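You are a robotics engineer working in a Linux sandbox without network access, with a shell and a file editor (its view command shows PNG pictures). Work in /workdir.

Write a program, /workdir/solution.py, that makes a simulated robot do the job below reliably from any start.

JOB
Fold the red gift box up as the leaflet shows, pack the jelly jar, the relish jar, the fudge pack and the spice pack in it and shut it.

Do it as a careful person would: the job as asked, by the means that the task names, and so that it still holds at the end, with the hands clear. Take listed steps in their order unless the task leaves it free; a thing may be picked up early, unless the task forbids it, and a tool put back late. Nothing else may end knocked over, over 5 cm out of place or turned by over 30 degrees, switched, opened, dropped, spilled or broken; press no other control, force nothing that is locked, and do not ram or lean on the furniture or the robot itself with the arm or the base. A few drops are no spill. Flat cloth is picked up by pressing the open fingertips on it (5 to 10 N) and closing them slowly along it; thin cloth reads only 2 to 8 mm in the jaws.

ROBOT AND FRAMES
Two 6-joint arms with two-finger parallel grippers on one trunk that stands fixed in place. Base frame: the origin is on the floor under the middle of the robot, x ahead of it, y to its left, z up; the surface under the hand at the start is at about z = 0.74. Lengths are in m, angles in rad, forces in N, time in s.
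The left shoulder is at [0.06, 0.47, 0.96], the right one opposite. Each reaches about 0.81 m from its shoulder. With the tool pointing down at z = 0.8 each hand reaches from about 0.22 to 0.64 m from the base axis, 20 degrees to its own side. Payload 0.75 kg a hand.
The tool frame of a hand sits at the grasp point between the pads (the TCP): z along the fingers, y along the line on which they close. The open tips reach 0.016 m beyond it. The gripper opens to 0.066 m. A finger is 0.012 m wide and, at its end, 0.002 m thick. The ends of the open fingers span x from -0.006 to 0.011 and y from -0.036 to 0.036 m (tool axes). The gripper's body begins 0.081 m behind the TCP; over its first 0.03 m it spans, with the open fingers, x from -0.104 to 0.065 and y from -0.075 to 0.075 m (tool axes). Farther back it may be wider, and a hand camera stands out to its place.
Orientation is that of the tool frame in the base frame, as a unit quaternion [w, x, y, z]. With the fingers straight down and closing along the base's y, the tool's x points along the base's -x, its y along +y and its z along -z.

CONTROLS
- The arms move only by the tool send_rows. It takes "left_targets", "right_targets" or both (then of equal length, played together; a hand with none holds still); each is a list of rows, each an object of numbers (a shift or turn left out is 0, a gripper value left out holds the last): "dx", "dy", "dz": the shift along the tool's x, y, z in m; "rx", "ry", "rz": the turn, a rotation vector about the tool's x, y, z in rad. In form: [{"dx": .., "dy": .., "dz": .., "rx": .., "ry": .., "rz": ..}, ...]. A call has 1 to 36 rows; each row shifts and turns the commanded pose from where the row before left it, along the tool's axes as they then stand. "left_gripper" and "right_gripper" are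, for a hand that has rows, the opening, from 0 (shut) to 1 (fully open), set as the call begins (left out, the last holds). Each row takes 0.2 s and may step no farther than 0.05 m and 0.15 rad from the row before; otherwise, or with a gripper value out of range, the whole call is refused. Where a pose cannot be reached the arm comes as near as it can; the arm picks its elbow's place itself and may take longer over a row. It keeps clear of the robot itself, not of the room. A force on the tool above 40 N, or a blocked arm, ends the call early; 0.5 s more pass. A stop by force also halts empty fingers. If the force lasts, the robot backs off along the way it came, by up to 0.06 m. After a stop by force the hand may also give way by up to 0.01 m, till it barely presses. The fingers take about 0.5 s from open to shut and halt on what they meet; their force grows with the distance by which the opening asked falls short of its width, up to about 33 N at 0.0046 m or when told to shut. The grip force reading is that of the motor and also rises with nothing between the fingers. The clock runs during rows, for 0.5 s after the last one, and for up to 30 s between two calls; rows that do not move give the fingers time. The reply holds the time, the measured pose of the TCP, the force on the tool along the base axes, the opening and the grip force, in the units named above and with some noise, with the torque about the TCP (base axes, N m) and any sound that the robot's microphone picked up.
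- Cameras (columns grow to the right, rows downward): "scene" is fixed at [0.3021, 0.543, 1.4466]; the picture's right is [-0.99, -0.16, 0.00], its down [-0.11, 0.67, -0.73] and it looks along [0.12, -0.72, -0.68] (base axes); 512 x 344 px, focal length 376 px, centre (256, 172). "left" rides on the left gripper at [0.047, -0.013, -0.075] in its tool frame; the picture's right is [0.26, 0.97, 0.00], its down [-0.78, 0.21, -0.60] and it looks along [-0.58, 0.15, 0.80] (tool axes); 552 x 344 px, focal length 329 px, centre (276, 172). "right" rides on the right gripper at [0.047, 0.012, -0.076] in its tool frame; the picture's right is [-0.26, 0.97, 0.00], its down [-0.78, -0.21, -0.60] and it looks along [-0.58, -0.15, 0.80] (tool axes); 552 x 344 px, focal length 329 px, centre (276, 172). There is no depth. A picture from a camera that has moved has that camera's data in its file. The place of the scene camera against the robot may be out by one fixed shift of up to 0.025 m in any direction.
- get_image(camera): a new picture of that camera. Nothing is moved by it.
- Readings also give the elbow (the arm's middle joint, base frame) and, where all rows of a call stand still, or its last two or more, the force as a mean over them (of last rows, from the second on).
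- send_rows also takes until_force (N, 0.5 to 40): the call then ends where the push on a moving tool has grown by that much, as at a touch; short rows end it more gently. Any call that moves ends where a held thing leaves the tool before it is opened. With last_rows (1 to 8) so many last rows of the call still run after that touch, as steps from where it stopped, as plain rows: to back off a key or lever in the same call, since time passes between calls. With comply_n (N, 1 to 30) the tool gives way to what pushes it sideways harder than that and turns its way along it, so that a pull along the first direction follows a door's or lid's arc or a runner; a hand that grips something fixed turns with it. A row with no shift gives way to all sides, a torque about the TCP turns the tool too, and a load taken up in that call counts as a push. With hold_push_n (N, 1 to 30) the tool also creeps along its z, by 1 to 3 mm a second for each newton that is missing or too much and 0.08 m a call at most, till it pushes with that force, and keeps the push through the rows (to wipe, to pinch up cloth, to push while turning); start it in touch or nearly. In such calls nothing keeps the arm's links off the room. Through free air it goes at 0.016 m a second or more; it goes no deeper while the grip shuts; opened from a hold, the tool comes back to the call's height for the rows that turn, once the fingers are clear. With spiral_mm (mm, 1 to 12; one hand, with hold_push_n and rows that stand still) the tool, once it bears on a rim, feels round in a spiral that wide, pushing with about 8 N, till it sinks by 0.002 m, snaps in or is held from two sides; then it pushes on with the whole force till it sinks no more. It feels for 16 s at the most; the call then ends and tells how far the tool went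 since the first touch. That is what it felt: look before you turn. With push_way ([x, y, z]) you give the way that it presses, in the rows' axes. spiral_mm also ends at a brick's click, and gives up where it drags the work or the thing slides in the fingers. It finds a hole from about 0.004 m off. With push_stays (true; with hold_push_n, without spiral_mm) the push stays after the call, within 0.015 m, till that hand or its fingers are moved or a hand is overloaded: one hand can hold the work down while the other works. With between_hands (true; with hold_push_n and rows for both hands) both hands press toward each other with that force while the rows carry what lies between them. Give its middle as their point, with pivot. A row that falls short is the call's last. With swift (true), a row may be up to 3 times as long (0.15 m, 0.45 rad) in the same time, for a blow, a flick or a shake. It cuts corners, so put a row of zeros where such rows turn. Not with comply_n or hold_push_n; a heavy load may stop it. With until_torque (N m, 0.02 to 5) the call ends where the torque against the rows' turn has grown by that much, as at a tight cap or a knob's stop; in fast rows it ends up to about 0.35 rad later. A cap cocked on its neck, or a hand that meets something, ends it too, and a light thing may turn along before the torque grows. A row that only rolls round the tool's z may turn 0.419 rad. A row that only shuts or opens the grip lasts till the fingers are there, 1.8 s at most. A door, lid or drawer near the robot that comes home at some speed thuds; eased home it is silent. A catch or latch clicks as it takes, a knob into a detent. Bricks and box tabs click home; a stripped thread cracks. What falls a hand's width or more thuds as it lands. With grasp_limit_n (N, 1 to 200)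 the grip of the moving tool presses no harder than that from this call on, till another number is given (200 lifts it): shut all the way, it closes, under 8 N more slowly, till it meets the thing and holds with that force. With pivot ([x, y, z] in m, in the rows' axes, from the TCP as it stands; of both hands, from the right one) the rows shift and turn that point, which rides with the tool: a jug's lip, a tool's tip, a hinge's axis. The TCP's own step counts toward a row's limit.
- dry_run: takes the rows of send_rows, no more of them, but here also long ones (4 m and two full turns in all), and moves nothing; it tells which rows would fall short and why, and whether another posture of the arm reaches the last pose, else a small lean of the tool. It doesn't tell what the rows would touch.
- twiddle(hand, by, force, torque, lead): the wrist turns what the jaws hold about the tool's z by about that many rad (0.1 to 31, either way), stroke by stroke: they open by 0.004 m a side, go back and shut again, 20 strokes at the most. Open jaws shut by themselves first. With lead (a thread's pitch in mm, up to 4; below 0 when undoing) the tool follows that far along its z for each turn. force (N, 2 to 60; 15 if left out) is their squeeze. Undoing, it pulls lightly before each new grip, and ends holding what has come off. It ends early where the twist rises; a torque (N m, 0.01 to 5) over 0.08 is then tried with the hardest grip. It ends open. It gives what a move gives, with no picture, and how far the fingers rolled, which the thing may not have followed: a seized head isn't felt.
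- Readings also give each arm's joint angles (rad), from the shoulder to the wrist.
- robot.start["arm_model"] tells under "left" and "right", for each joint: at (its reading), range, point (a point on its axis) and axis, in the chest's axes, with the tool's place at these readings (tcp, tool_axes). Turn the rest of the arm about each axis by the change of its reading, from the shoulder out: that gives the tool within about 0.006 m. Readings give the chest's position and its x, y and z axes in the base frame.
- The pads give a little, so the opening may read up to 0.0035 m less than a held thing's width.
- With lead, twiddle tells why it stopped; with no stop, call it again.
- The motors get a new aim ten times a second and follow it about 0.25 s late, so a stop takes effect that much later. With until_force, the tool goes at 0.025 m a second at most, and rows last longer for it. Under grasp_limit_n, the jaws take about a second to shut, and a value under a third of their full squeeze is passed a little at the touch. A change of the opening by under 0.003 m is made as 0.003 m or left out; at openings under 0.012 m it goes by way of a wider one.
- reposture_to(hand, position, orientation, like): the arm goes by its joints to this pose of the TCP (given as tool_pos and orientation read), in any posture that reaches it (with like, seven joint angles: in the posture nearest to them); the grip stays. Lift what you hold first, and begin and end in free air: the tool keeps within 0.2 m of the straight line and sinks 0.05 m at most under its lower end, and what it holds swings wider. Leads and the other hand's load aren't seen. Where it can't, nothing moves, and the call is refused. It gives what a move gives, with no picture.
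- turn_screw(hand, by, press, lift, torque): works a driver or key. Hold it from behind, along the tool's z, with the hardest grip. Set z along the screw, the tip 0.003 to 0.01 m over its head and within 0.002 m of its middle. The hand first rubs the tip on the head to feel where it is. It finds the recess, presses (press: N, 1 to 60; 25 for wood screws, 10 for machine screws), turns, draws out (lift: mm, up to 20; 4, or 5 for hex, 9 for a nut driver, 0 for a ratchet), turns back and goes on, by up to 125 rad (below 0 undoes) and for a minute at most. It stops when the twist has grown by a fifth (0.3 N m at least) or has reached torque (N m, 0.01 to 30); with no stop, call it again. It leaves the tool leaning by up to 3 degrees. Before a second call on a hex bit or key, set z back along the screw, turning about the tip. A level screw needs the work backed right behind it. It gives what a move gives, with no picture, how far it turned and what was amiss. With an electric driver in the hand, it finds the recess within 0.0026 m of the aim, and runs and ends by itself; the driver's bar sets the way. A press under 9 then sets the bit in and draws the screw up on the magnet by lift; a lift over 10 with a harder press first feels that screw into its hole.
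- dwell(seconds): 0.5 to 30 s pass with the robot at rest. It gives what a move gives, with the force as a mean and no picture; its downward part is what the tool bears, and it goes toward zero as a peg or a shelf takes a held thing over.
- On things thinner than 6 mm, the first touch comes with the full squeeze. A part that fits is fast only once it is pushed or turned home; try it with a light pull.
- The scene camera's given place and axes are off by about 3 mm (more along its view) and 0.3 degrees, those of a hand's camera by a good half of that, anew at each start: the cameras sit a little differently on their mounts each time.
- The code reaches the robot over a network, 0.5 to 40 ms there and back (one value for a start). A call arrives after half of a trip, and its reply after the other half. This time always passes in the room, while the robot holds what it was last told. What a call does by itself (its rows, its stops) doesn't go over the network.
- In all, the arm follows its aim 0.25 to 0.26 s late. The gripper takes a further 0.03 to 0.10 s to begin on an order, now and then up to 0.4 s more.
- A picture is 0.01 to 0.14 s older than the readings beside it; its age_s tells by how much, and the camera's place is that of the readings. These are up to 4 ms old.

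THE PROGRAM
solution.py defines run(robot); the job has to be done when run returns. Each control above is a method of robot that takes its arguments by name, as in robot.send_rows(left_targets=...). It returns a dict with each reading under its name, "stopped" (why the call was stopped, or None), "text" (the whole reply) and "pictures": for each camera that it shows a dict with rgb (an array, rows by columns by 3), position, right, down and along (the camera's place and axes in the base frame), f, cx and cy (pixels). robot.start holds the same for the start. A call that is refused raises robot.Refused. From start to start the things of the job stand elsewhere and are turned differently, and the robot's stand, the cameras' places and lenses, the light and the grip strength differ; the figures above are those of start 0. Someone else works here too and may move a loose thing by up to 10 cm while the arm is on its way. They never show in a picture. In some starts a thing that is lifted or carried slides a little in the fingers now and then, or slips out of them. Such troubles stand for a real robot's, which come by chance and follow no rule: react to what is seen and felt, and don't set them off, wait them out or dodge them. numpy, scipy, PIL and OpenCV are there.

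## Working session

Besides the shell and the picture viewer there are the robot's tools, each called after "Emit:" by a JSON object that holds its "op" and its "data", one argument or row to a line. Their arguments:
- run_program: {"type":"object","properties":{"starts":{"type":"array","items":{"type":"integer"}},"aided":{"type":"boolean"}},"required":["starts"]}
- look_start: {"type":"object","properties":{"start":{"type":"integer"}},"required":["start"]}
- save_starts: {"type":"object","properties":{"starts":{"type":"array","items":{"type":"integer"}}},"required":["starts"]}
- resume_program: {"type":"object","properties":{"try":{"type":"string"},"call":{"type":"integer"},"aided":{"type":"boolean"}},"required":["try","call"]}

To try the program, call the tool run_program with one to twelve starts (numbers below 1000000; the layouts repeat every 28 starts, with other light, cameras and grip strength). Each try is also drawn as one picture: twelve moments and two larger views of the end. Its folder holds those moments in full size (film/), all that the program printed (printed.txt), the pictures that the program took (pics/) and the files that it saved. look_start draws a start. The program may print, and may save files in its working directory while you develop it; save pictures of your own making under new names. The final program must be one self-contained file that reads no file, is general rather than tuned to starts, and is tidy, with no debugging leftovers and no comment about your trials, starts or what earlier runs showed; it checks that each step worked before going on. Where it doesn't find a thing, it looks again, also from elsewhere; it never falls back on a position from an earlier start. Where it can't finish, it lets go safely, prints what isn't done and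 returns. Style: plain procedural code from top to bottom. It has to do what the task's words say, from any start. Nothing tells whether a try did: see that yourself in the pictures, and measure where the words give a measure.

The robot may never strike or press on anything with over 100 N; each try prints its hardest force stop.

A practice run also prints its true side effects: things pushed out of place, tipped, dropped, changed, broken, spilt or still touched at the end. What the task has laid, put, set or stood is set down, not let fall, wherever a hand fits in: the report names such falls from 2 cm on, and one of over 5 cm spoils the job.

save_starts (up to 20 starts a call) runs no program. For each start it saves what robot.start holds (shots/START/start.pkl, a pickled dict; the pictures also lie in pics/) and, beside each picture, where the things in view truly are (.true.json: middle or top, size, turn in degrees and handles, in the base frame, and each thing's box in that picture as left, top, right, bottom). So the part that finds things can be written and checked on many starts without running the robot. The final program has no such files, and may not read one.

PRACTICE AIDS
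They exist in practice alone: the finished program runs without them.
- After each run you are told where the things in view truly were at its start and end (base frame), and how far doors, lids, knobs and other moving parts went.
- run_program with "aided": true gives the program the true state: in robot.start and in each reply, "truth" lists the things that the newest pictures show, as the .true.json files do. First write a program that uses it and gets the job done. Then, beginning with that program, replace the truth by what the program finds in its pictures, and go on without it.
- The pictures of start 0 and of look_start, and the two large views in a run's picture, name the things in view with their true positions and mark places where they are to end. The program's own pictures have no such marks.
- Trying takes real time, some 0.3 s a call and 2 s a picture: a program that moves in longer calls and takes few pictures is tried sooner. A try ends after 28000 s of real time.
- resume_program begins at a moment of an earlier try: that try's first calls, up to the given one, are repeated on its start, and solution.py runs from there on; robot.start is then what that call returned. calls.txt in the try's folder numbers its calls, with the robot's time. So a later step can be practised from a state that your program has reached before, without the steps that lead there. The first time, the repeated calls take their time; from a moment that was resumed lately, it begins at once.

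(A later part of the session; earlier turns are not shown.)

View /workdir/v/a.png

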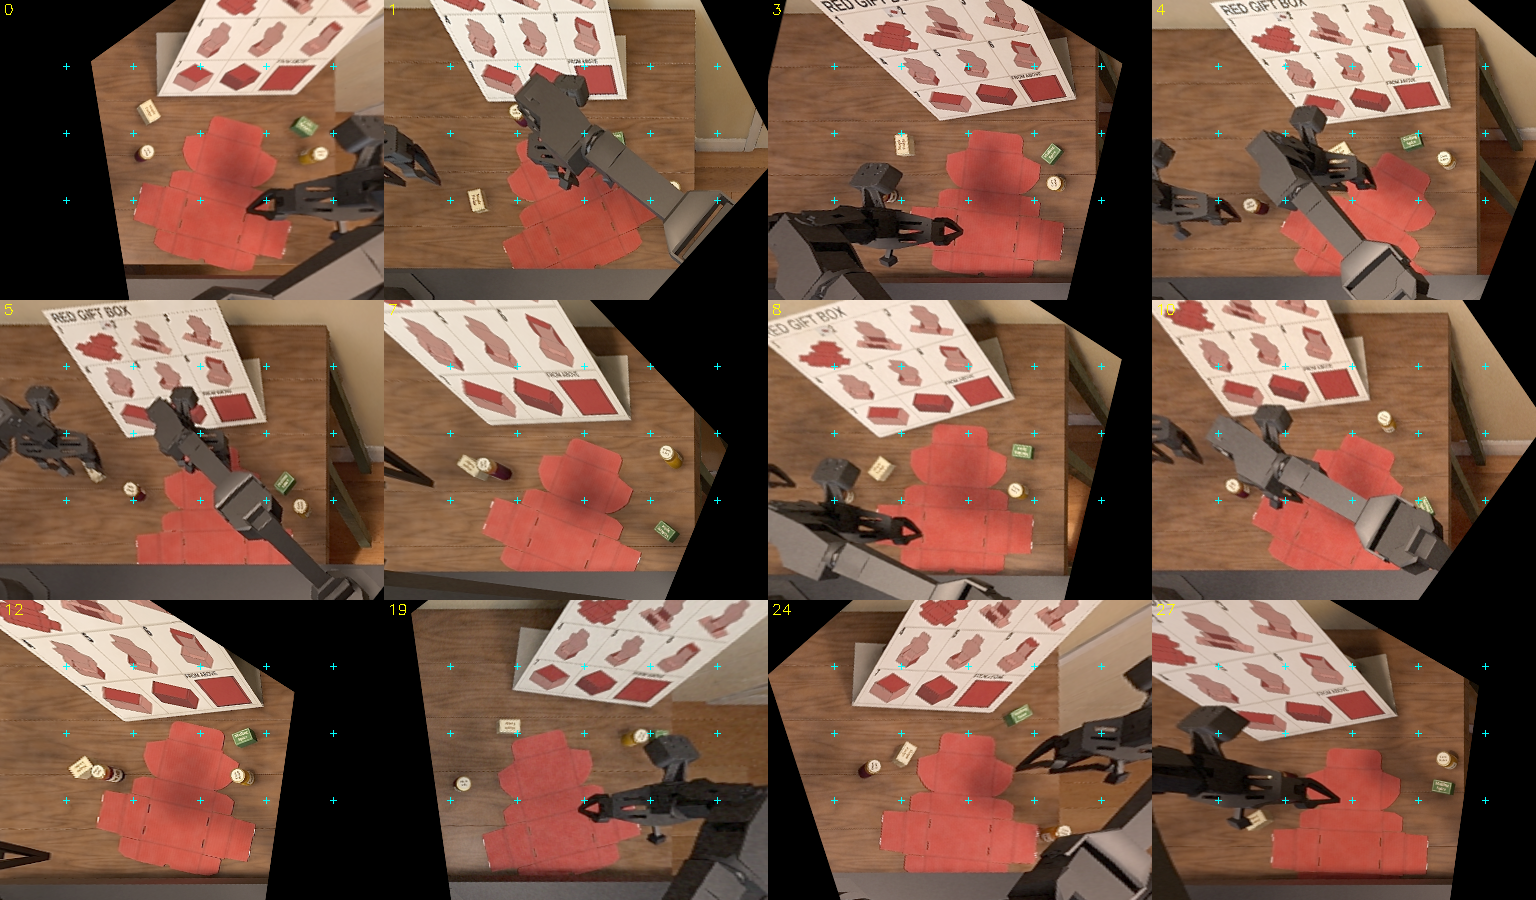

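```bash
cd /workdir; ls; wc -l src/*.py dev/*.py; cat src/a_arm.py
```

```text
dev
pics
runs
shots
solution.py
src
start0
v
   253 src/a_arm.py
   254 src/b_see.py
   300 src/d_fold.py
    71 src/z_dev.py
    45 dev/cal1.py
    20 dev/cal2.py
    48 dev/cal3.py
    55 dev/cal4.py
     6 dev/cal5.py
    49 dev/design.py
     9 dev/e10.py
    24 dev/e11.py
    29 dev/e12.py
    21 dev/e13.py
    24 dev/e14.py
    19 dev/e2.py
    19 dev/e3.py
    24 dev/e4.py
    27 dev/e5.py
    25 dev/e6.py
    26 dev/e7.py
    21 dev/e8.py
    10 dev/e9.py
   100 dev/exp.py
    53 dev/geo.py
    40 dev/kin.py
    18 dev/lay.py
    12 dev/mk.py
    59 dev/mock.py
    21 dev/model.py
    17 dev/mont.py
    37 dev/rect.py
    13 dev/top.py
    86 dev/vis.py
  1835 total
"""Folds the roll-end gift box, packs two jars and two packs in it and shuts it.

Box frame: the origin is under the middle of the floor, u points to the lid, v to the left, z up.
Moves for one hand are written with w, the distance toward that hand's own side, so they serve both.
"""
import cv2
import numpy as np
from scipy.spatial.transform import Rotation

HANDS = ('left', 'right')
SIDE = {'left': 1, 'right': -1}
OTHER = {'left': 'right', 'right': 'left'}
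TABLE = 0.74
JOINTS = [0, 1, 3, 4, 5, 6]
FRICTION_LAG = np.array([2.8, 12, 0, 6, 2.8, 3, 3.3]) / 1000
STIFFNESS = np.array([70, 315, 300, 60, 115, 30])
FULL_GAP = 0.066
TIP = np.array([0.0038, 0, 0.016])

arm = {'left': {}, 'right': {}}
box = {'origin': None, 'axes': None, 'angles': {}}


class Stuck(Exception):
    """A step could not be done."""


# ---------------------------------------------------------------- geometry

def turn(vector):
    return cv2.Rodrigues(np.asarray(vector, float))[0]


def turn_between(R0, R1):
    return Rotation.from_matrix(R0.T @ R1).as_rotvec()


def unit(vector):
    return np.asarray(vector, float) / np.linalg.norm(vector)


def axes_from(z, y):
    z = unit(z)
    y = unit(y - z * np.dot(y, z))
    return np.column_stack([np.cross(y, z), y, z])


def yawed(degrees):
    return turn([0, 0, np.radians(degrees)])


def sin(degrees):
    return np.sin(np.radians(degrees))


def cos(degrees):
    return np.cos(np.radians(degrees))


def lean(hand, ahead, inward, yaw=0):
    """Tool axes: pointing down and so many degrees ahead and inward, the hand's back yawed inward."""
    side = SIDE[hand]
    return axes_from([sin(ahead) / cos(ahead), -side * sin(inward) / cos(inward), -1], yawed(-side * yaw)[:, 1])


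def at_tip(point, R, finger=0.0):
    """Tool pose that puts the fingertip lying `finger` along the tool's y at a point."""
    return np.asarray(point, float) - R @ (TIP + [0, finger, 0]), R


def in_box(hand, point, R, finger=0.0):
    """Like at_tip, for (u, w, z) and axes in the box frame; finger > 0 is the one on the hand's own side."""
    side = SIDE[hand]
    return at_tip(box['origin'] + box['axes'] @ (np.array(point) * [1, side, 1]), box['axes'] @ R, side * finger)


# ---------------------------------------------------------------- arms

def forward(hand, q):
    """Tool position and axes, and a point and the direction of each joint's axis."""
    model = arm[hand]['model']
    R, shift, points, axes = np.eye(3), arm[hand]['chest'], [], []
    for j in JOINTS:
        axis, point = unit(model['axis'][j]), np.array(model['point'][j])
        points.append(R @ point + shift)
        axes.append(R @ axis)
        step = turn(axis * (q[j] - model['at'][j]))
        R, shift = R @ step, shift + R @ (point - step @ point)
    return R @ model['tcp'] + shift, R @ arm[hand]['tool_axes'], np.array(points), np.array(axes)


def inverse(hand, pose, q):
    """Joint angles near q for a tool pose, and the distance by which they miss it."""
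    q = np.array(q, float)
    low, high = np.array(arm[hand]['model']['range']).T
    for _ in range(60):
        p, R, points, axes = forward(hand, q)
        miss = np.r_[pose[0] - p, 0.2 * R @ turn_between(R, pose[1])]
        if np.linalg.norm(miss) < 2e-5:
            break
        J = np.hstack([np.cross(axes, p - points), 0.2 * axes]).T
        step = J.T @ np.linalg.solve(J @ J.T + 1e-5 * np.eye(6), miss)
        q[JOINTS] += step * min(1, 0.3 / np.abs(step).max())
        q = np.clip(q, low + 0.03 * (high > low), high - 0.03 * (high > low))
    return q, np.linalg.norm(miss)


def posture(hand, pose):
    """Joint angles for a pose with the elbow up and the wrist bent down; None if there are none."""
    for roll in (0.0, 1.8, -1.8):
        q, miss = inverse(hand, pose, [0.7, 0.4, 0, 1.3, 0, 1.2, roll])
        if miss < 0.001 and q[5] > 0 and abs(q[4]) < 2.3:
            return q
    return None


def read_pose(hand):
    reading = arm[hand]['reading']
    return np.array(reading['tool_pos']), Rotation.from_quat(np.roll(reading['orientation'], -1)).as_matrix()


def true_pose(hand):
    """The read pose, corrected by the joint offsets found with the hand's camera."""
    q = np.array(arm[hand]['reading']['joint angles'])
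    p, R = forward(hand, q + arm[hand]['offsets'])[:2]
    return read_pose(hand)[0] + p - forward(hand, q)[0], R


def tip_in_box(hand, finger=0.0):
    p, R = true_pose(hand)
    side = SIDE[hand]
    return box['axes'].T @ (p + R @ (TIP + [0, side * finger, 0]) - box['origin']) * [1, side, 1]


def gap(hand):
    return arm[hand]['reading']['finger_gap']


def take_readings(reply):
    for hand in HANDS:
        for name in ('tool_pos', 'orientation', 'joint angles', 'finger_gap', 'wrist_force'):
            if f'{hand}_{name}' in reply:
                arm[hand]['reading'][name] = reply[f'{hand}_{name}']


def anchor(hand):
    """Takes the hand's next rows from where it is read to be; for a hand that touches nothing."""
    state = arm[hand]
    q = inverse(hand, read_pose(hand), state['reading']['joint angles'])[0]
    state.update(q=q + state['offsets'], aim=q + state['offsets'], push=np.zeros(3),
                 command=forward(hand, q + FRICTION_LAG * state['way'])[:2])


def restart_from_reading(hand):
    arm[hand].update(way=np.zeros(7), goal=true_pose(hand))
    anchor(hand)


def set_up(robot):
    for hand in HANDS:
        model = robot.start['arm_model'][hand]
        arm[hand].update(model=model, chest=np.array(robot.start['chest position']), reading={}, offsets=np.zeros(7),
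                         tool_axes=Rotation.from_matrix(np.array(model['tool_axes']).T).as_matrix(), mount=np.zeros(6))
    take_readings(robot.start)
    for hand in HANDS:
        restart_from_reading(hand)


def line(start, end, step=0.035):
    rotation = turn_between(start[1], end[1])
    count = int(np.ceil(max(np.linalg.norm(end[0] - start[0]) / step, np.linalg.norm(rotation) / 0.12, 1)))
    return [(start[0] + (end[0] - start[0]) * s, start[1] @ turn(rotation * s)) for s in np.arange(1, count + 1) / count]


def through(hand, poses, step=0.035, start=None):
    """Rows of poses along straight lines through the given ones."""
    rows = [start or arm[hand]['goal']]
    for pose in poses:
        rows += line(rows[-1], pose, step)
    return rows[1:]


def swing(hand, pose, start=None):
    """Rows of poses along a straight line, the wrist turning the way that its joints allow."""
    start = start or arm[hand]['goal']
    q0, q1 = inverse(hand, start, arm[hand]['q'])[0], posture(hand, pose)
    if q1 is None:
        raise Stuck(f'the {hand} hand cannot reach {np.round(pose[0], 2)}')
    shares = np.linspace(0, 1, 61)
    fine = [(start[0] + (pose[0] - start[0]) * s, forward(hand, q0 + (q1 - q0) * s)[1]) for s in shares]
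    cost = np.cumsum([0] + [max(np.linalg.norm(b[0] - a[0]) / 0.04, np.linalg.norm(turn_between(a[1], b[1])) / 0.12, 1e-6)
                            for a, b in zip(fine, fine[1:])])
    marks = np.interp(np.linspace(0, cost[-1], int(np.ceil(cost[-1])) + 1)[1:-1], cost, shares)
    return [(start[0] + (pose[0] - start[0]) * s, forward(hand, q0 + (q1 - q0) * s)[1]) for s in marks] + [pose]


def rows_for(hand, poses, pushes):
    """Rows for true poses: the joint offsets are taken out, and the joints' friction and give under the push are led."""
    state, rows = arm[hand], []
    for pose, push in zip(poses, pushes):
        q = inverse(hand, pose, state['q'])[0]
        points, axes = forward(hand, q)[2:]
        aim = q.copy()
        aim[JOINTS] += np.cross(axes, pose[0] + pose[1] @ TIP - points) @ push / STIFFNESS
        state['way'] = np.clip(state['way'] + (aim - state['aim']) / 0.0015, -1, 1)
        p0, R0 = state['command']
        p, R = forward(hand, aim - state['offsets'] + FRICTION_LAG * state['way'])[:2]
        shift, rotation = R0.T @ (p - p0), turn_between(R0, R)
        share = min(1, 0.0495 / (np.linalg.norm(shift) + 1e-9), 0.149 / (np.linalg.norm(rotation) + 1e-9))
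        rows.append(dict(zip(('dx', 'dy', 'dz', 'rx', 'ry', 'rz'), (share * np.r_[shift, rotation]).tolist())))
        state.update(q=q, aim=aim, goal=pose, push=push, command=(p0 + R0 @ shift * share, R0 @ turn(rotation * share)))
    return rows


def drive(robot, paths, gaps=None, pushes=None, **options):
    """Plays rows of poses for one hand or both, with the given finger gaps. True unless it was stopped.
    A hand's push is the force that it is to exert: one for each row, or one that it takes up over the first three."""
    count = max(len(poses) for poses in paths.values())
    forces = {}
    for hand in paths:
        push, held = np.array((pushes or {}).get(hand, (0, 0, 0)), float), arm[hand]['push']
        forces[hand] = list(push) if push.ndim == 2 else [held + (push - held) * share for share in np.linspace(0, 1, min(count, 3) + 1)[1:]]
    for first in range(0, count, 36):
        call, part = dict(options), slice(first, min(count, first + 36))
        for hand, poses in paths.items():
            call[hand + '_targets'] = rows_for(hand, (poses + poses[-1:] * count)[part], (forces[hand] + forces[hand][-1:] * count)[part])
            if gaps and hand in gaps and first == 0:
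                call[hand + '_gripper'] = float(np.clip(gaps[hand] / FULL_GAP, 0, 1))
        reply = robot.send_rows(**call)
        take_readings(reply)
        if reply['stopped'] or 'reach' in reply['text']:
            for hand in paths:
                restart_from_reading(hand)
            if reply['stopped']:
                return False
    return True


def move(robot, hand, poses, opening=None, step=0.035, push=(0, 0, 0), **options):
    return drive(robot, {hand: through(hand, poses, step)}, None if opening is None else {hand: opening}, {hand: push}, **options)


def shifted(pose, shift):
    return pose[0] + shift, pose[1]


def raised(pose, height):
    return shifted(pose, [0, 0, height])


def wait(robot, seconds):
    take_readings(robot.dwell(seconds=seconds))
```

```bash
cd /workdir; cat src/d_fold.py; cat src/z_dev.py; cat dev/e14.py; cat dev/mk.py
```

```text
# ---------------------------------------------------------------- basic moves

FLAT_PLACE, WORK_PLACE = np.array([0.28, 0.0, TABLE]), np.array([0.42, 0.0, TABLE])
DOWN = np.array([0, 0, -1.0])
SETTING = 12


def travel(robot, poses, gaps=None, height=0.10):
    """Takes one hand or both up, across and down to their poses, touching nothing."""
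    def clear(pose):
        return raised(pose, max(0, TABLE + height - pose[0][2]))
    low = {hand: through(hand, [clear(arm[hand]['goal'])], 0.025) for hand in poses if arm[hand]['goal'][0][2] < TABLE + height - 0.005}
    if low:
        drive(robot, low)
    done = drive(robot, {hand: swing(hand, clear(pose)) + line(clear(pose), pose, 0.025) + [pose] for hand, pose in poses.items()}, gaps)
    for hand in poses:
        anchor(hand)
    return done


def press(robot, poses, gaps=None, height=0.10, force=16):
    """Sets the fingertips of one hand or both on the card and presses down."""
    travel(robot, {hand: raised(pose, 0.01) for hand, pose in poses.items()}, gaps, height)
    paths = {hand: line(raised(pose, 0.01), pose, 0.005) + [pose] * 3 for hand, pose in poses.items()}
    drive(robot, paths, None, {hand: [DOWN * force * share for share in (0, 0, 0.4, 0.8, 1)] for hand in poses})
    for _ in range(3):
        lacks = {hand: force + 5 - arm[hand]['reading']['wrist_force'][2] for hand in poses}
        paths = {hand: [arm[hand]['goal']] * 3 for hand in poses if abs(lacks[hand]) > 6}
        if not paths:
            break
        drive(robot, paths, None, {hand: arm[hand]['push'] + DOWN * 0.7 * lacks[hand] for hand in paths})


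def from_shoulder(hand, point):
    """Tool axes that lean away from the hand's shoulder, the more the farther off the point is."""
    away = (point - forward(hand, arm[hand]['q'])[2][1]) * [1, 1, 0]
    tilt = np.interp(np.linalg.norm(away), [0.42, 0.7], [5, 33])
    return turn(np.cross(unit(away), [0, 0, np.radians(tilt)])) @ axes_from(DOWN, np.cross([0, 0, 1], away))


def rest_pose(hand):
    return np.array([0.30, SIDE[hand] * 0.27, 0.92]), lean(hand, 5, 5, 45)


def on_card(hand, u, w):
    """The pose with the shut fingertips on the card at a point of the box frame."""
    point = box['origin'] + box['axes'] @ [u, SIDE[hand] * w, CARD]
    return at_tip(point, from_shoulder(hand, point))


def on_side_flap(hand, w=0.185):
    """The pose with both open fingertips on the hand's flat side flap."""
    return in_box(hand, (0.0, w, CARD), lean(hand, 0, 22, 90))


def drag(robot, place, rigid):
    """Slides the box square to a place under the pressed fingertips of both hands."""
    start = box['origin'], box['axes']
    count = int(np.ceil(max(np.linalg.norm(place - start[0]) / 0.012, np.linalg.norm(turn_between(start[1], np.eye(3))) / 0.05, 3)))
    paths, pushes = {}, {}
    for hand in HANDS:
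        p, R = arm[hand]['goal']
        tip, paths[hand] = p + R @ TIP, []
        for share in np.arange(1, count + 1) / count:
            spin = turn(share * turn_between(start[1], np.eye(3)))
            point = start[0] + (place - start[0]) * share + spin @ (tip - start[0])
            paths[hand].append(at_tip(point, spin @ R if rigid else from_shoulder(hand, point)))
        pushes[hand] = arm[hand]['push'] + 5 * (point - tip) / max(np.linalg.norm(point - tip), 0.02)
    drive(robot, paths, None, pushes)
    for hand in HANDS: say('    dragged', hand)
    drive(robot, {hand: rows[-1:] * 2 + line(rows[-1], raised(rows[-1], 0.02), 0.01) for hand, rows in paths.items()})
    box.update(origin=place, axes=np.eye(3))


def arc(hinge, way, radius, angle):
    """A point of a flap that lay flat from its hinge in a direction (u, w), now folded up by an angle."""
    return np.array([*(np.array(hinge) + np.array(way) * radius * cos(angle)), CARD / 2 + radius * sin(angle)])


def box_way(hand, vector):
    return box['axes'] @ (np.array(vector) * [1, SIDE[hand], 1])


def prise(robot, hand, hinge, way, length, R, finger, angle, force):
    """Lifts a flat flap by pressing a fingertip against its edge, while the other hand holds the box."""
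    def tip(radius, a):
        return in_box(hand, arc(hinge, way, radius, a) - [0, 0, CARD / 2], R, finger)

    def inward(a):
        return box_way(hand, arc(hinge, way, 0, a) - arc(hinge, way, 1, a))
    travel(robot, {hand: raised(tip(length + 0.007, 0), 0.012)}, {hand: FULL_GAP}, 0.07 if np.linalg.norm(arm[hand]['goal'][0] - tip(length, 0)[0]) > 0.07 else 0)
    move(robot, hand, [tip(length + 0.007, 0)] * 2, step=0.006, push=DOWN * 4)
    holder, weight = OTHER[hand], arm[OTHER[hand]]['push']
    drive(robot, {hand: through(hand, [tip(length, 0)] * 3, 0.003), holder: [arm[holder]['goal']]}, None,
          {hand: DOWN * 7 + (force + 2) * inward(0), holder: weight - 0.7 * force * inward(0)})
    say('  butt', hand, finger)
    angles = np.linspace(4, angle, int(angle / 6) + 1)
    pushes = [force * np.interp(a, [30, 70], [1, 0]) * inward(a) for a in angles]
    drive(robot, {hand: [tip(length - np.interp(a, [50, 85], [0, 0.008]), a) for a in angles], holder: [arm[holder]['goal']]}, None,
          {hand: pushes, holder: [weight - 0.7 * push * [1, 1, 0] for push in pushes]})
    snap(robot, hand)
    say('  up', hand, finger)
    drive(robot, {hand: through(hand, [tip(length + 0.004, angle * 0.65), tip(length + 0.022, angle * 0.45)], 0.012), holder: [arm[holder]['goal']]}, None, {holder: weight})
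    anchor(hand)


# ---------------------------------------------------------------- folding

def ear_grip(hand, wall, ear, inset=0.022, ahead=0.0):
    """The pose that holds the hand's back ear with the creases at these angles and the box so far ahead."""
    side, name = SIDE[hand], hand + ' back ear'
    R, shift = placements(box['origin'] + [ahead, 0, 0], box['axes'], {'back': wall, name: ear})[name][:2]
    return at_tip(R @ [0.105, side * (0.095 + inset), CARD / 2] + shift, R @ axes_from([-sin(33), -side * cos(33), 0], [0, 0, side]))


def raise_back(robot, hand):
    """Folds the back wall up, using its ear as a handle."""
    other = OTHER[hand]
    press(robot, {other: in_box(other, (0.085, 0.085, CARD), lean(other, 10, 20))}, {other: 0}, force=20)
    cheat()
    prise(robot, hand, (0.09, 0.095), (0, 1), 0.0595, lean(hand, 0, 14), 0.033, 100, 10)
    before = ear_grip(hand, 0, 48, 0.075)
    drive(robot, {hand: swing(hand, raised(before, 0.03)) + line(raised(before, 0.03), before, 0.015)}, {hand: 0.034})
    anchor(hand)
    snap(robot, hand)
    cheat()
    say('  before', hand)
    move(robot, hand, [ear_grip(hand, 0, 48, 0.035)], step=0.012)
    move(robot, hand, [ear_grip(hand, 0, 48, 0.03), ear_grip(hand, 0, 48)], 0.016, step=0.005)
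    move(robot, hand, [arm[hand]['goal']] * 3, 0)
    say('  pinched', hand)
    travel(robot, {other: rest_pose(other)})
    walls, ears, aheads, over = [0, 30, 60, 90, 120, 150], [48, 43, 28, 6, -16, -33], [0, 0, 0.01, 0.04, 0.08, 0.08], 146
    moving(lambda s: {'back': over * s})
    move(robot, hand, [raised(ear_grip(hand, t, np.interp(t, walls, ears), ahead=np.interp(t, walls, aheads)), 0.002) for t in np.linspace(0, over, 26)[1:]])
    box['origin'] = box['origin'] + [0.08, 0, 0]
    wait(robot, SETTING)
    snap(robot, 'scene')
    say('  held', hand)
    moving(lambda s: {'back': over + (88 - over) * s})
    move(robot, hand, [raised(ear_grip(hand, t, np.interp(t, walls, ears)), 0.002) for t in np.linspace(over, 88, 10)[1:]])
    box['angles'] = {'back': 80}
    grip = arm[hand]['goal']
    move(robot, hand, [grip, grip, shifted(grip, -0.06 * grip[1][:, 2])], 0.04)
    snap(robot, 'scene')
    say('  let go', hand)


def raise_front(robot, hand):
    """Lifts the front wall's edge off the table."""
    other = OTHER[hand]
    press(robot, {other: in_box(other, (-0.005, 0.025, CARD), lean(other, 5, 40, 200))}, {other: 0}, height=0.13, force=20)
    snap(robot, other); cheat()
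    R = yawed(-5 * SIDE[hand]) @ lean(hand, 14, 0, -90)
    prise(robot, hand, (-0.064, 0.02), (-1, 0), 0.065, R, 0.033, 32, 11)
    snap(robot, hand); cheat(); say('  lifted')
    prise(robot, hand, (-0.064, 0.03), (-1, 0), 0.065, R, 0.033, 55, 9)
    box['angles']['front'] = 26
    snap(robot, hand); cheat(); say('  lifted')
    need('front', 12)


def bend_front(robot, hand):
    """Bends the lifted front wall past upright, so that it springs back to upright."""
    other, over = OTHER[hand], 146
    press(robot, {other: on_side_flap(other)}, {other: FULL_GAP}, height=0.12, force=19)
    poses, angles = [], np.r_[4, 4, np.linspace(10, over, 20)]
    for a, radius in zip(angles, np.r_[0.074, 0.064, np.interp(angles[2:], [10, 90], [0.058, 0.053])]):
        s = np.clip((a - 40) / 100, 0, 1)
        point = arc((-0.064, 0.03 - 0.035 * s), (-1, 0), radius, a)
        poses.append(in_box(hand, point, lean(hand, 14 + 10 * s, 0, -83 + 12 * s), 0.022))
    move(robot, hand, poses[:1], 0.044, step=0.012)
    moving(lambda s: dict(box['angles'], front=max(26, 15 + (over - 15) * s)))
    move(robot, hand, poses)
    wait(robot, SETTING)
    snap(robot, hand)
    say('  over', hand, 0.022)
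    box['angles']['front'] = 84
    move(robot, hand, poses[:10:-2] + [raised(poses[10], 0.04)])
    anchor(hand)
    snap(robot, hand)
    say('  let go', hand); need('front', 65)


def front_grip(hand, angle):
    R, shift = placements(box['origin'], box['axes'], {'front': angle})['front'][:2]
    return at_tip(R @ [-0.102, SIDE[hand] * 0.047, CARD / 2] + shift, R @ axes_from([cos(30), -SIDE[hand] * sin(30), 0], [0, 0, -SIDE[hand]]))


def hold_front(robot, hand):
    """Pinches the front wall from above and presses it down, which holds the box for the other hand."""
    grip = front_grip(hand, 85)
    travel(robot, {hand: shifted(grip, -0.05 * grip[1][:, 2])}, {hand: 0.04}, 0.13)
    move(robot, hand, [grip], step=0.015)
    move(robot, hand, [grip] * 3, 0)
    move(robot, hand, [grip] * 3, push=DOWN * 10)
    say('  holds', hand)


def back_grip(hand, angle, out=0.0):
    R, shift = placements(box['origin'], box['axes'], {'back': angle})['back'][:2]
    grip = at_tip(R @ [0.141, SIDE[hand] * 0.068, CARD / 2] + shift, R @ axes_from([-sin(18), -SIDE[hand] * cos(18), 0], [0, 0, -SIDE[hand]]))
    return shifted(grip, -out * grip[1][:, 2])


def hold_back(robot, hand):
    """Pinches the lid's lower corner from the side, presses it down and sets the back wall upright."""
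    angle = box['angles']['back']
    travel(robot, {hand: back_grip(hand, angle, 0.10)}, {hand: 0.05}, 0.13)
    move(robot, hand, [back_grip(hand, angle)], step=0.015)
    move(robot, hand, [back_grip(hand, angle)] * 3, 0)
    say('  pinched', hand)
    move(robot, hand, [back_grip(hand, angle)] * 2 + [back_grip(hand, a) for a in np.linspace(angle, 90, 4)], push=DOWN * 9)
    box['angles']['back'] = 90
    snap(robot, 'scene')
    say('  holds', hand)


def let_go(robot, hand, distance=0.06):
    pose = arm[hand]['goal']
    move(robot, hand, [pose] * 2)
    move(robot, hand, [pose, pose, shifted(pose, -distance * pose[1][:, 2])], 0.04)
    anchor(hand)


def fold_ear(robot, hand, end):
    """Sweeps an ear into the box with the shut fingers."""
    way, poses, over = 1 if end == 'back' else -1, [], 143
    R, shift = placements(box['origin'], box['axes'], box['angles'])[end][:2]
    hinge = box['axes'].T @ (R @ [way * 0.09, 0, CARD / 2] + shift - box['origin'])
    for a in np.linspace(-25, over, 17):
        point = (hinge[0] - way * 0.047 * sin(a), 0.095 + 0.047 * cos(a), 0.027)
        if end == 'back':
            tilt = lean(hand, np.interp(a, [40, 110], [5, 14]), 51, np.interp(a, [30, 120], [190, 165]))
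        else:
            tilt = lean(hand, 0, 22, -80)
        poses.append(in_box(hand, point, tilt))
    travel(robot, {hand: shifted(poses[0], -0.05 * poses[0][1][:, 2])}, {hand: 0}, 0.13)
    move(robot, hand, poses[:1], step=0.02)
    moving(lambda s: dict(box['angles'], **{f'{hand} {end} ear': max(0, -25 + (over + 25) * s + 10)}))
    move(robot, hand, poses)
    wait(robot, SETTING)
    snap(robot, 'scene', OTHER[hand])
    say('  over', hand)
    box['angles'][f'{hand} {end} ear'] = 86
    back = poses[::-2][:4]
    move(robot, hand, back + [shifted(back[-1], -0.06 * back[-1][1][:, 2])])
    snap(robot, hand, 'scene')
    say('  let go', hand); need(f'{hand} {end} ear', 45)


def astride(hand, w, z, tilt, opening=FULL_GAP):
    """The pose with the fingers closing across the side wall and the outer fingertip at (w, z)."""
    ahead = np.interp(tilt, [30, 50], [14, 4])
    return in_box(hand, (-0.026, w, z), turn([0, np.radians(-ahead), 0]) @ lean(hand, 0, tilt), opening / 2)


def lift_side(robot, hand):
    prise(robot, hand, (-0.04, 0.1667), (0, 1), 0.0668, lean(hand, 0, 14), 0.033, 60, 9)
    snap(robot, hand, 'scene')
    say('  lifted', hand); need(hand + ' inner', 4)


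def raise_outer(robot, hand):
    """Slides the lower finger under the lifted flap and pushes the outer wall upright."""
    def under(radius, angle, tilt):
        return astride(hand, 0.0998 + radius * cos(angle), radius * sin(angle), tilt)
    travel(robot, {hand: astride(hand, 0.262, 0.006, 55)}, {hand: FULL_GAP}, 0.06)
    move(robot, hand, [astride(hand, 0.21, 0.005, 55), under(0.085, 4, 55)], step=0.012)
    move(robot, hand, [under(*point) for point in ((0.07, 11, 55), (0.056, 26, 55), (0.052, 45, 48), (0.05, 68, 38), (0.048, 87, 30))],
         step=0.01, push=box_way(hand, [0, -2, 0]))
    wait(robot, SETTING / 2)
    snap(robot, 'scene'); say('  up', hand, 0.033)
    move(robot, hand, [under(0.05, 68, 38), under(0.055, 38, 52), astride(hand, 0.20, 0.022, 55), astride(hand, 0.245, 0.022, 55)], step=0.015)
    anchor(hand)
    snap(robot, 'scene', hand); say('  away', hand, 0.033)


def curl(robot, hand):
    """Folds the inner wall over with the upper finger while the lower one takes the outer wall, and pinches both."""
    def over(outer, inner, radius, tilt, opening):
        top = outer + 0.3 * (inner - outer)
        w = 0.0983 + 0.0649 * cos(outer) + 0.0068 * cos(top) + radius * cos(inner) + CARD / 2 * sin(inner)
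        z = CARD / 2 + 0.0649 * sin(outer) + 0.0068 * sin(top) + radius * sin(inner) - CARD / 2 * cos(inner)
        return astride(hand, w + opening * cos(tilt), z - opening * sin(tilt), tilt, opening)
    move(robot, hand, [over(22, 34, 0.075, 46, FULL_GAP)], FULL_GAP, 0.015)
    for stage in ([(26, 38, 0.056, 46), (42, 58, 0.056, 45), (60, 80, 0.057, 42), (72, 98, 0.057, 38)], [(80, 122, 0.057, 35), (85, 145, 0.056, 35)], [(87, 165, 0.053, 32), (88, 182, 0.05, 30)]):
        move(robot, hand, [over(*point, FULL_GAP) for point in stage], step=0.008, push=box_way(hand, [0, -1, 0]))
        snap(robot, 'scene'); say('  over', hand, -0.033)
    for inner, tilt, opening in ((202, 20, 0.053), (225, 8, 0.039), (248, 0, 0.024)):
        move(robot, hand, [over(88, inner, 0.049, tilt, opening)], opening, step=0.008, push=box_way(hand, [0, -1, 0]))
        snap(robot, 'scene')
        say('  down %d' % inner, hand, -opening / 2)
        if arm[hand]['reading']['wrist_force'][2] > 22:
            raise Stuck('blocked')
    move(robot, hand, [astride(hand, 0.0998, 0.021, 0, 0.009)] * 3, 0)
    snap(robot, 'scene', hand, OTHER[hand])
    say('  pinched', hand)
    box['angles'].update({hand + name: 90 for name in (' outer', ' top', ' inner', ' front ear', ' back ear')})

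# ================= development wrapper
import pickle, base64, time, copy
np.set_printoptions(precision=4, suppress=True, linewidth=200)
TRUTH, DEV = {}, dict(calls=0, clock=0, seen=[], log=[], moves=[], verbose=False, marks={})
SHORT = {'red gift box': 'floor', 'front wall': 'front', 'back wall': 'back', 'tuck flap': 'tuck'}
def short(n):
    n = n.replace('red gift box ', ''); n = SHORT.get(n, n)
    return n.replace('outer wall', 'outer').replace('inner wall', 'inner').replace('wall top', 'top').replace('lid wing', 'wing')
def note(r):
    t = r.get('truth') or []
    if isinstance(t, dict): t = t['things']
    for x in t: TRUTH[short(x['name'])] = x
    DEV['seen'] = [short(x['name']) for x in t]
    DEV['clock'] = r.get('clock', DEV['clock'])
class Spy:
    def __init__(self, robot):
        self.robot = robot; self.start = robot.start; self.Refused = robot.Refused; note(robot.start)
    def __getattr__(self, name):
        def call(**k):
            r = getattr(self.robot, name)(**k); DEV['calls'] += 1; note(r)
            if name == 'get_image':
                DEV['log'].append(dict(n=DEV['calls'], cam=k['camera'], pic=r['pictures'][k['camera']], arm=copy.deepcopy(arm), box=copy.deepcopy(box), truth=copy.deepcopy(TRUTH), seen=list(DEV['seen'])))
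            else:
                DEV['moves'].append(dict(n=DEV['calls'], r={a: b for a, b in r.items() if a not in ('pictures', 'truth', 'text')}, cmd={h: copy.deepcopy(arm[h]['command']) for h in HANDS}, goal={h: copy.deepcopy(arm[h]['goal']) for h in HANDS}, way={h: arm[h]['way'].copy() for h in HANDS}, off={h: arm[h]['offsets'].copy() for h in HANDS}))
                extra = [l for l in r['text'].split('\n') if not l.startswith(('left_', 'right_', 'chest', 'clock', 'left joints', 'right joints', 'stops so far'))]
                if extra and name != 'dwell': print('   ! call', DEV['calls'], str(extra)[:170])
            return r
        return call
def state():
    b = TRUTH.get('floor')
    s = ' '.join('%s=%.0f%s' % (''.join(w[0] for w in n.split()) if ' ' in n else n, TRUTH[n]['now'], '' if n in DEV['seen'] else '?') for n in PANELS if n in TRUTH and abs(TRUTH[n].get('now', 0)) > 1.5)
    return s + (' | %.0f %.0f %.0f y%.0f t%s%s' % (*np.array(b['centre']) * 1000, b['yaw'] + 90, b['tilt'], '' if 'floor' in DEV['seen'] else '?') if b else '')
def say(label, hand=None, finger=0.0):
    print('%d %.0fs' % (DEV['calls'], DEV['clock']), label, *([np.round(tip_in_box(hand, finger) * 1000, 1), 'g%.1f' % (gap(hand) * 1000), np.round(arm[hand]['reading']['wrist_force'])] if hand else []), state())
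def truth_box():
    b = TRUTH['floor']; yaw = (b['yaw'] + 180) % 180 - 90
    return np.array([*b['centre'][:2], TABLE]), yawed(yaw)
def cheat():
    o, B = truth_box(); d, turned = DEV['bias']
    box.update(origin=o + d, axes=turned @ B, angles={n: TRUTH[n].get('now', 0) for n in PANELS if n in TRUTH})
def mark(name):
    DEV['marks'][name] = dict(calls=DEV['calls'], arm=copy.deepcopy(arm), box=copy.deepcopy(box), truth=copy.deepcopy(TRUTH), bias=DEV.get('bias'), more=copy.deepcopy(globals().get('items')))
    say('== ' + name)
def restore(blob, start):
    m = min(pickle.loads(base64.b64decode(blob)), key=lambda m: sum(np.abs(np.array(m['arm'][h]['reading']['joint angles']) - start[h + '_joint angles']).sum() for h in HANDS if h + '_joint angles' in start)); arm.update(m['arm']); box.update(m['box']); DEV.update(calls=m['calls'], bias=m['bias'])
    for k, v in m['truth'].items(): TRUTH.setdefault(k, v)
    if m['more']: items.update(m['more'])
def need(name, least):
    if name in DEV['seen'] and TRUTH[name]['now'] < least: raise Stuck('%s at %.0f' % (name, TRUTH[name]['now']))
def moving(f): pass
def snap(robot, *cams):
    for c in cams: robot.get_image(camera=c)
def dev_survey(robot):
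    set_up(robot); t = time.process_time()
    views, shares = survey(robot); o, B = truth_box()
    DEV['bias'] = box['origin'] - o, box['axes'] @ B.T
    print('cal', np.round(shares, 2), 'bias', np.round(DEV['bias'][0] * 1000, 1), np.degrees(turn_between(B, box['axes'])[2]).round(2), 'cpu %.1f' % (time.process_time() - t))
    for h in HANDS: print('   ', np.round(arm[h]['offsets'][JOINTS] * 1000), np.round(arm[h]['mount'] * 1000, 1))
    return views
def run(robot):
    robot = Spy(robot)
    try:
        if RESUME: restore(RESUME, robot.start)
        experiment(robot)
    except Stuck as e:
        print('STUCK', e)
    finally:
        pickle.dump(DEV['marks'], open('marks.pkl', 'wb')); pickle.dump(DEV['moves'], open('moves.pkl', 'wb'))
        for l in DEV['log']: l['pic'] = dict(l['pic'], rgb=cv2.imencode('.png', l['pic']['rgb'])[1])
        pickle.dump(DEV['log'], open('log.pkl', 'wb'))
def home(robot, hand, height=0.14): travel(robot, {hand: rest_pose(hand)}, height=height)
def look(robot): snap(robot, 'scene'); cheat()
def s_survey(robot): dev_survey(robot); snap(robot, 'scene')
def s_parked(robot): park(robot)
def s_back(robot):
    look(robot); press(robot, {h: on_card(h, 0.11, 0.095) for h in HANDS}, dict.fromkeys(HANDS, 0), force=14); cheat(); drag(robot, FLAT_PLACE, False); look(robot)
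    raise_back(robot, 'left')
def s_work(robot):
    cheat(); press(robot, {h: on_side_flap(h) for h in HANDS}, dict.fromkeys(HANDS, FULL_GAP), force=14); cheat(); drag(robot, WORK_PLACE, True); look(robot)
def s_front(robot): raise_front(robot, 'right'); bend_front(robot, 'right'); cheat()
def s_lears(robot):
    hold_front(robot, 'right'); home(robot, 'left', 0.1); look(robot)
    for end in ('back', 'front'): fold_ear(robot, 'left', end); cheat()
def s_rears(robot):
    let_go(robot, 'right'); home(robot, 'right'); look(robot); hold_front(robot, 'left'); look(robot)
    for end in ('back', 'front'): fold_ear(robot, 'right', end); cheat()
def s_router(robot): lift_side(robot, 'right'); cheat(); raise_outer(robot, 'right'); cheat()
def s_held(robot): let_go(robot, 'left'); home(robot, 'left'); look(robot); hold_back(robot, 'left'); cheat()
def s_right(robot): curl(robot, 'right')
STAGES = [n[2:] for n in list(globals()) if n.startswith('s_')]
def experiment(robot, first=None):
    for name in STAGES[STAGES.index(FROM or first) + 1 if FROM or first else 0:]:
        globals()['s_' + name](robot); mark(name)
        if name == globals().get('UNTIL'): break
import sys, glob, pickle, base64
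# mk.py experiment.py [mark run ...]
src=''.join(open(f).read() for f in sorted(glob.glob('/workdir/src/*.py')))+'\n'+open('/workdir/dev/'+sys.argv[1]).read()
blob=None
if len(sys.argv)>2:
    ms=[]
    for pre in sys.argv[3:]:
        for d in sorted(glob.glob(f'/workdir/runs/{pre}*')):
            m=pickle.load(open(d+'/marks.pkl','rb')).get(sys.argv[2])
            if m: ms.append(m); print('resume',d.split('/')[-1],m['calls'])
    blob=base64.b64encode(pickle.dumps(ms)).decode()
open('/workdir/solution.py','w').write(src+'\nRESUME = %r\nFROM = %r\n'%(blob,sys.argv[2] if blob else None))
```

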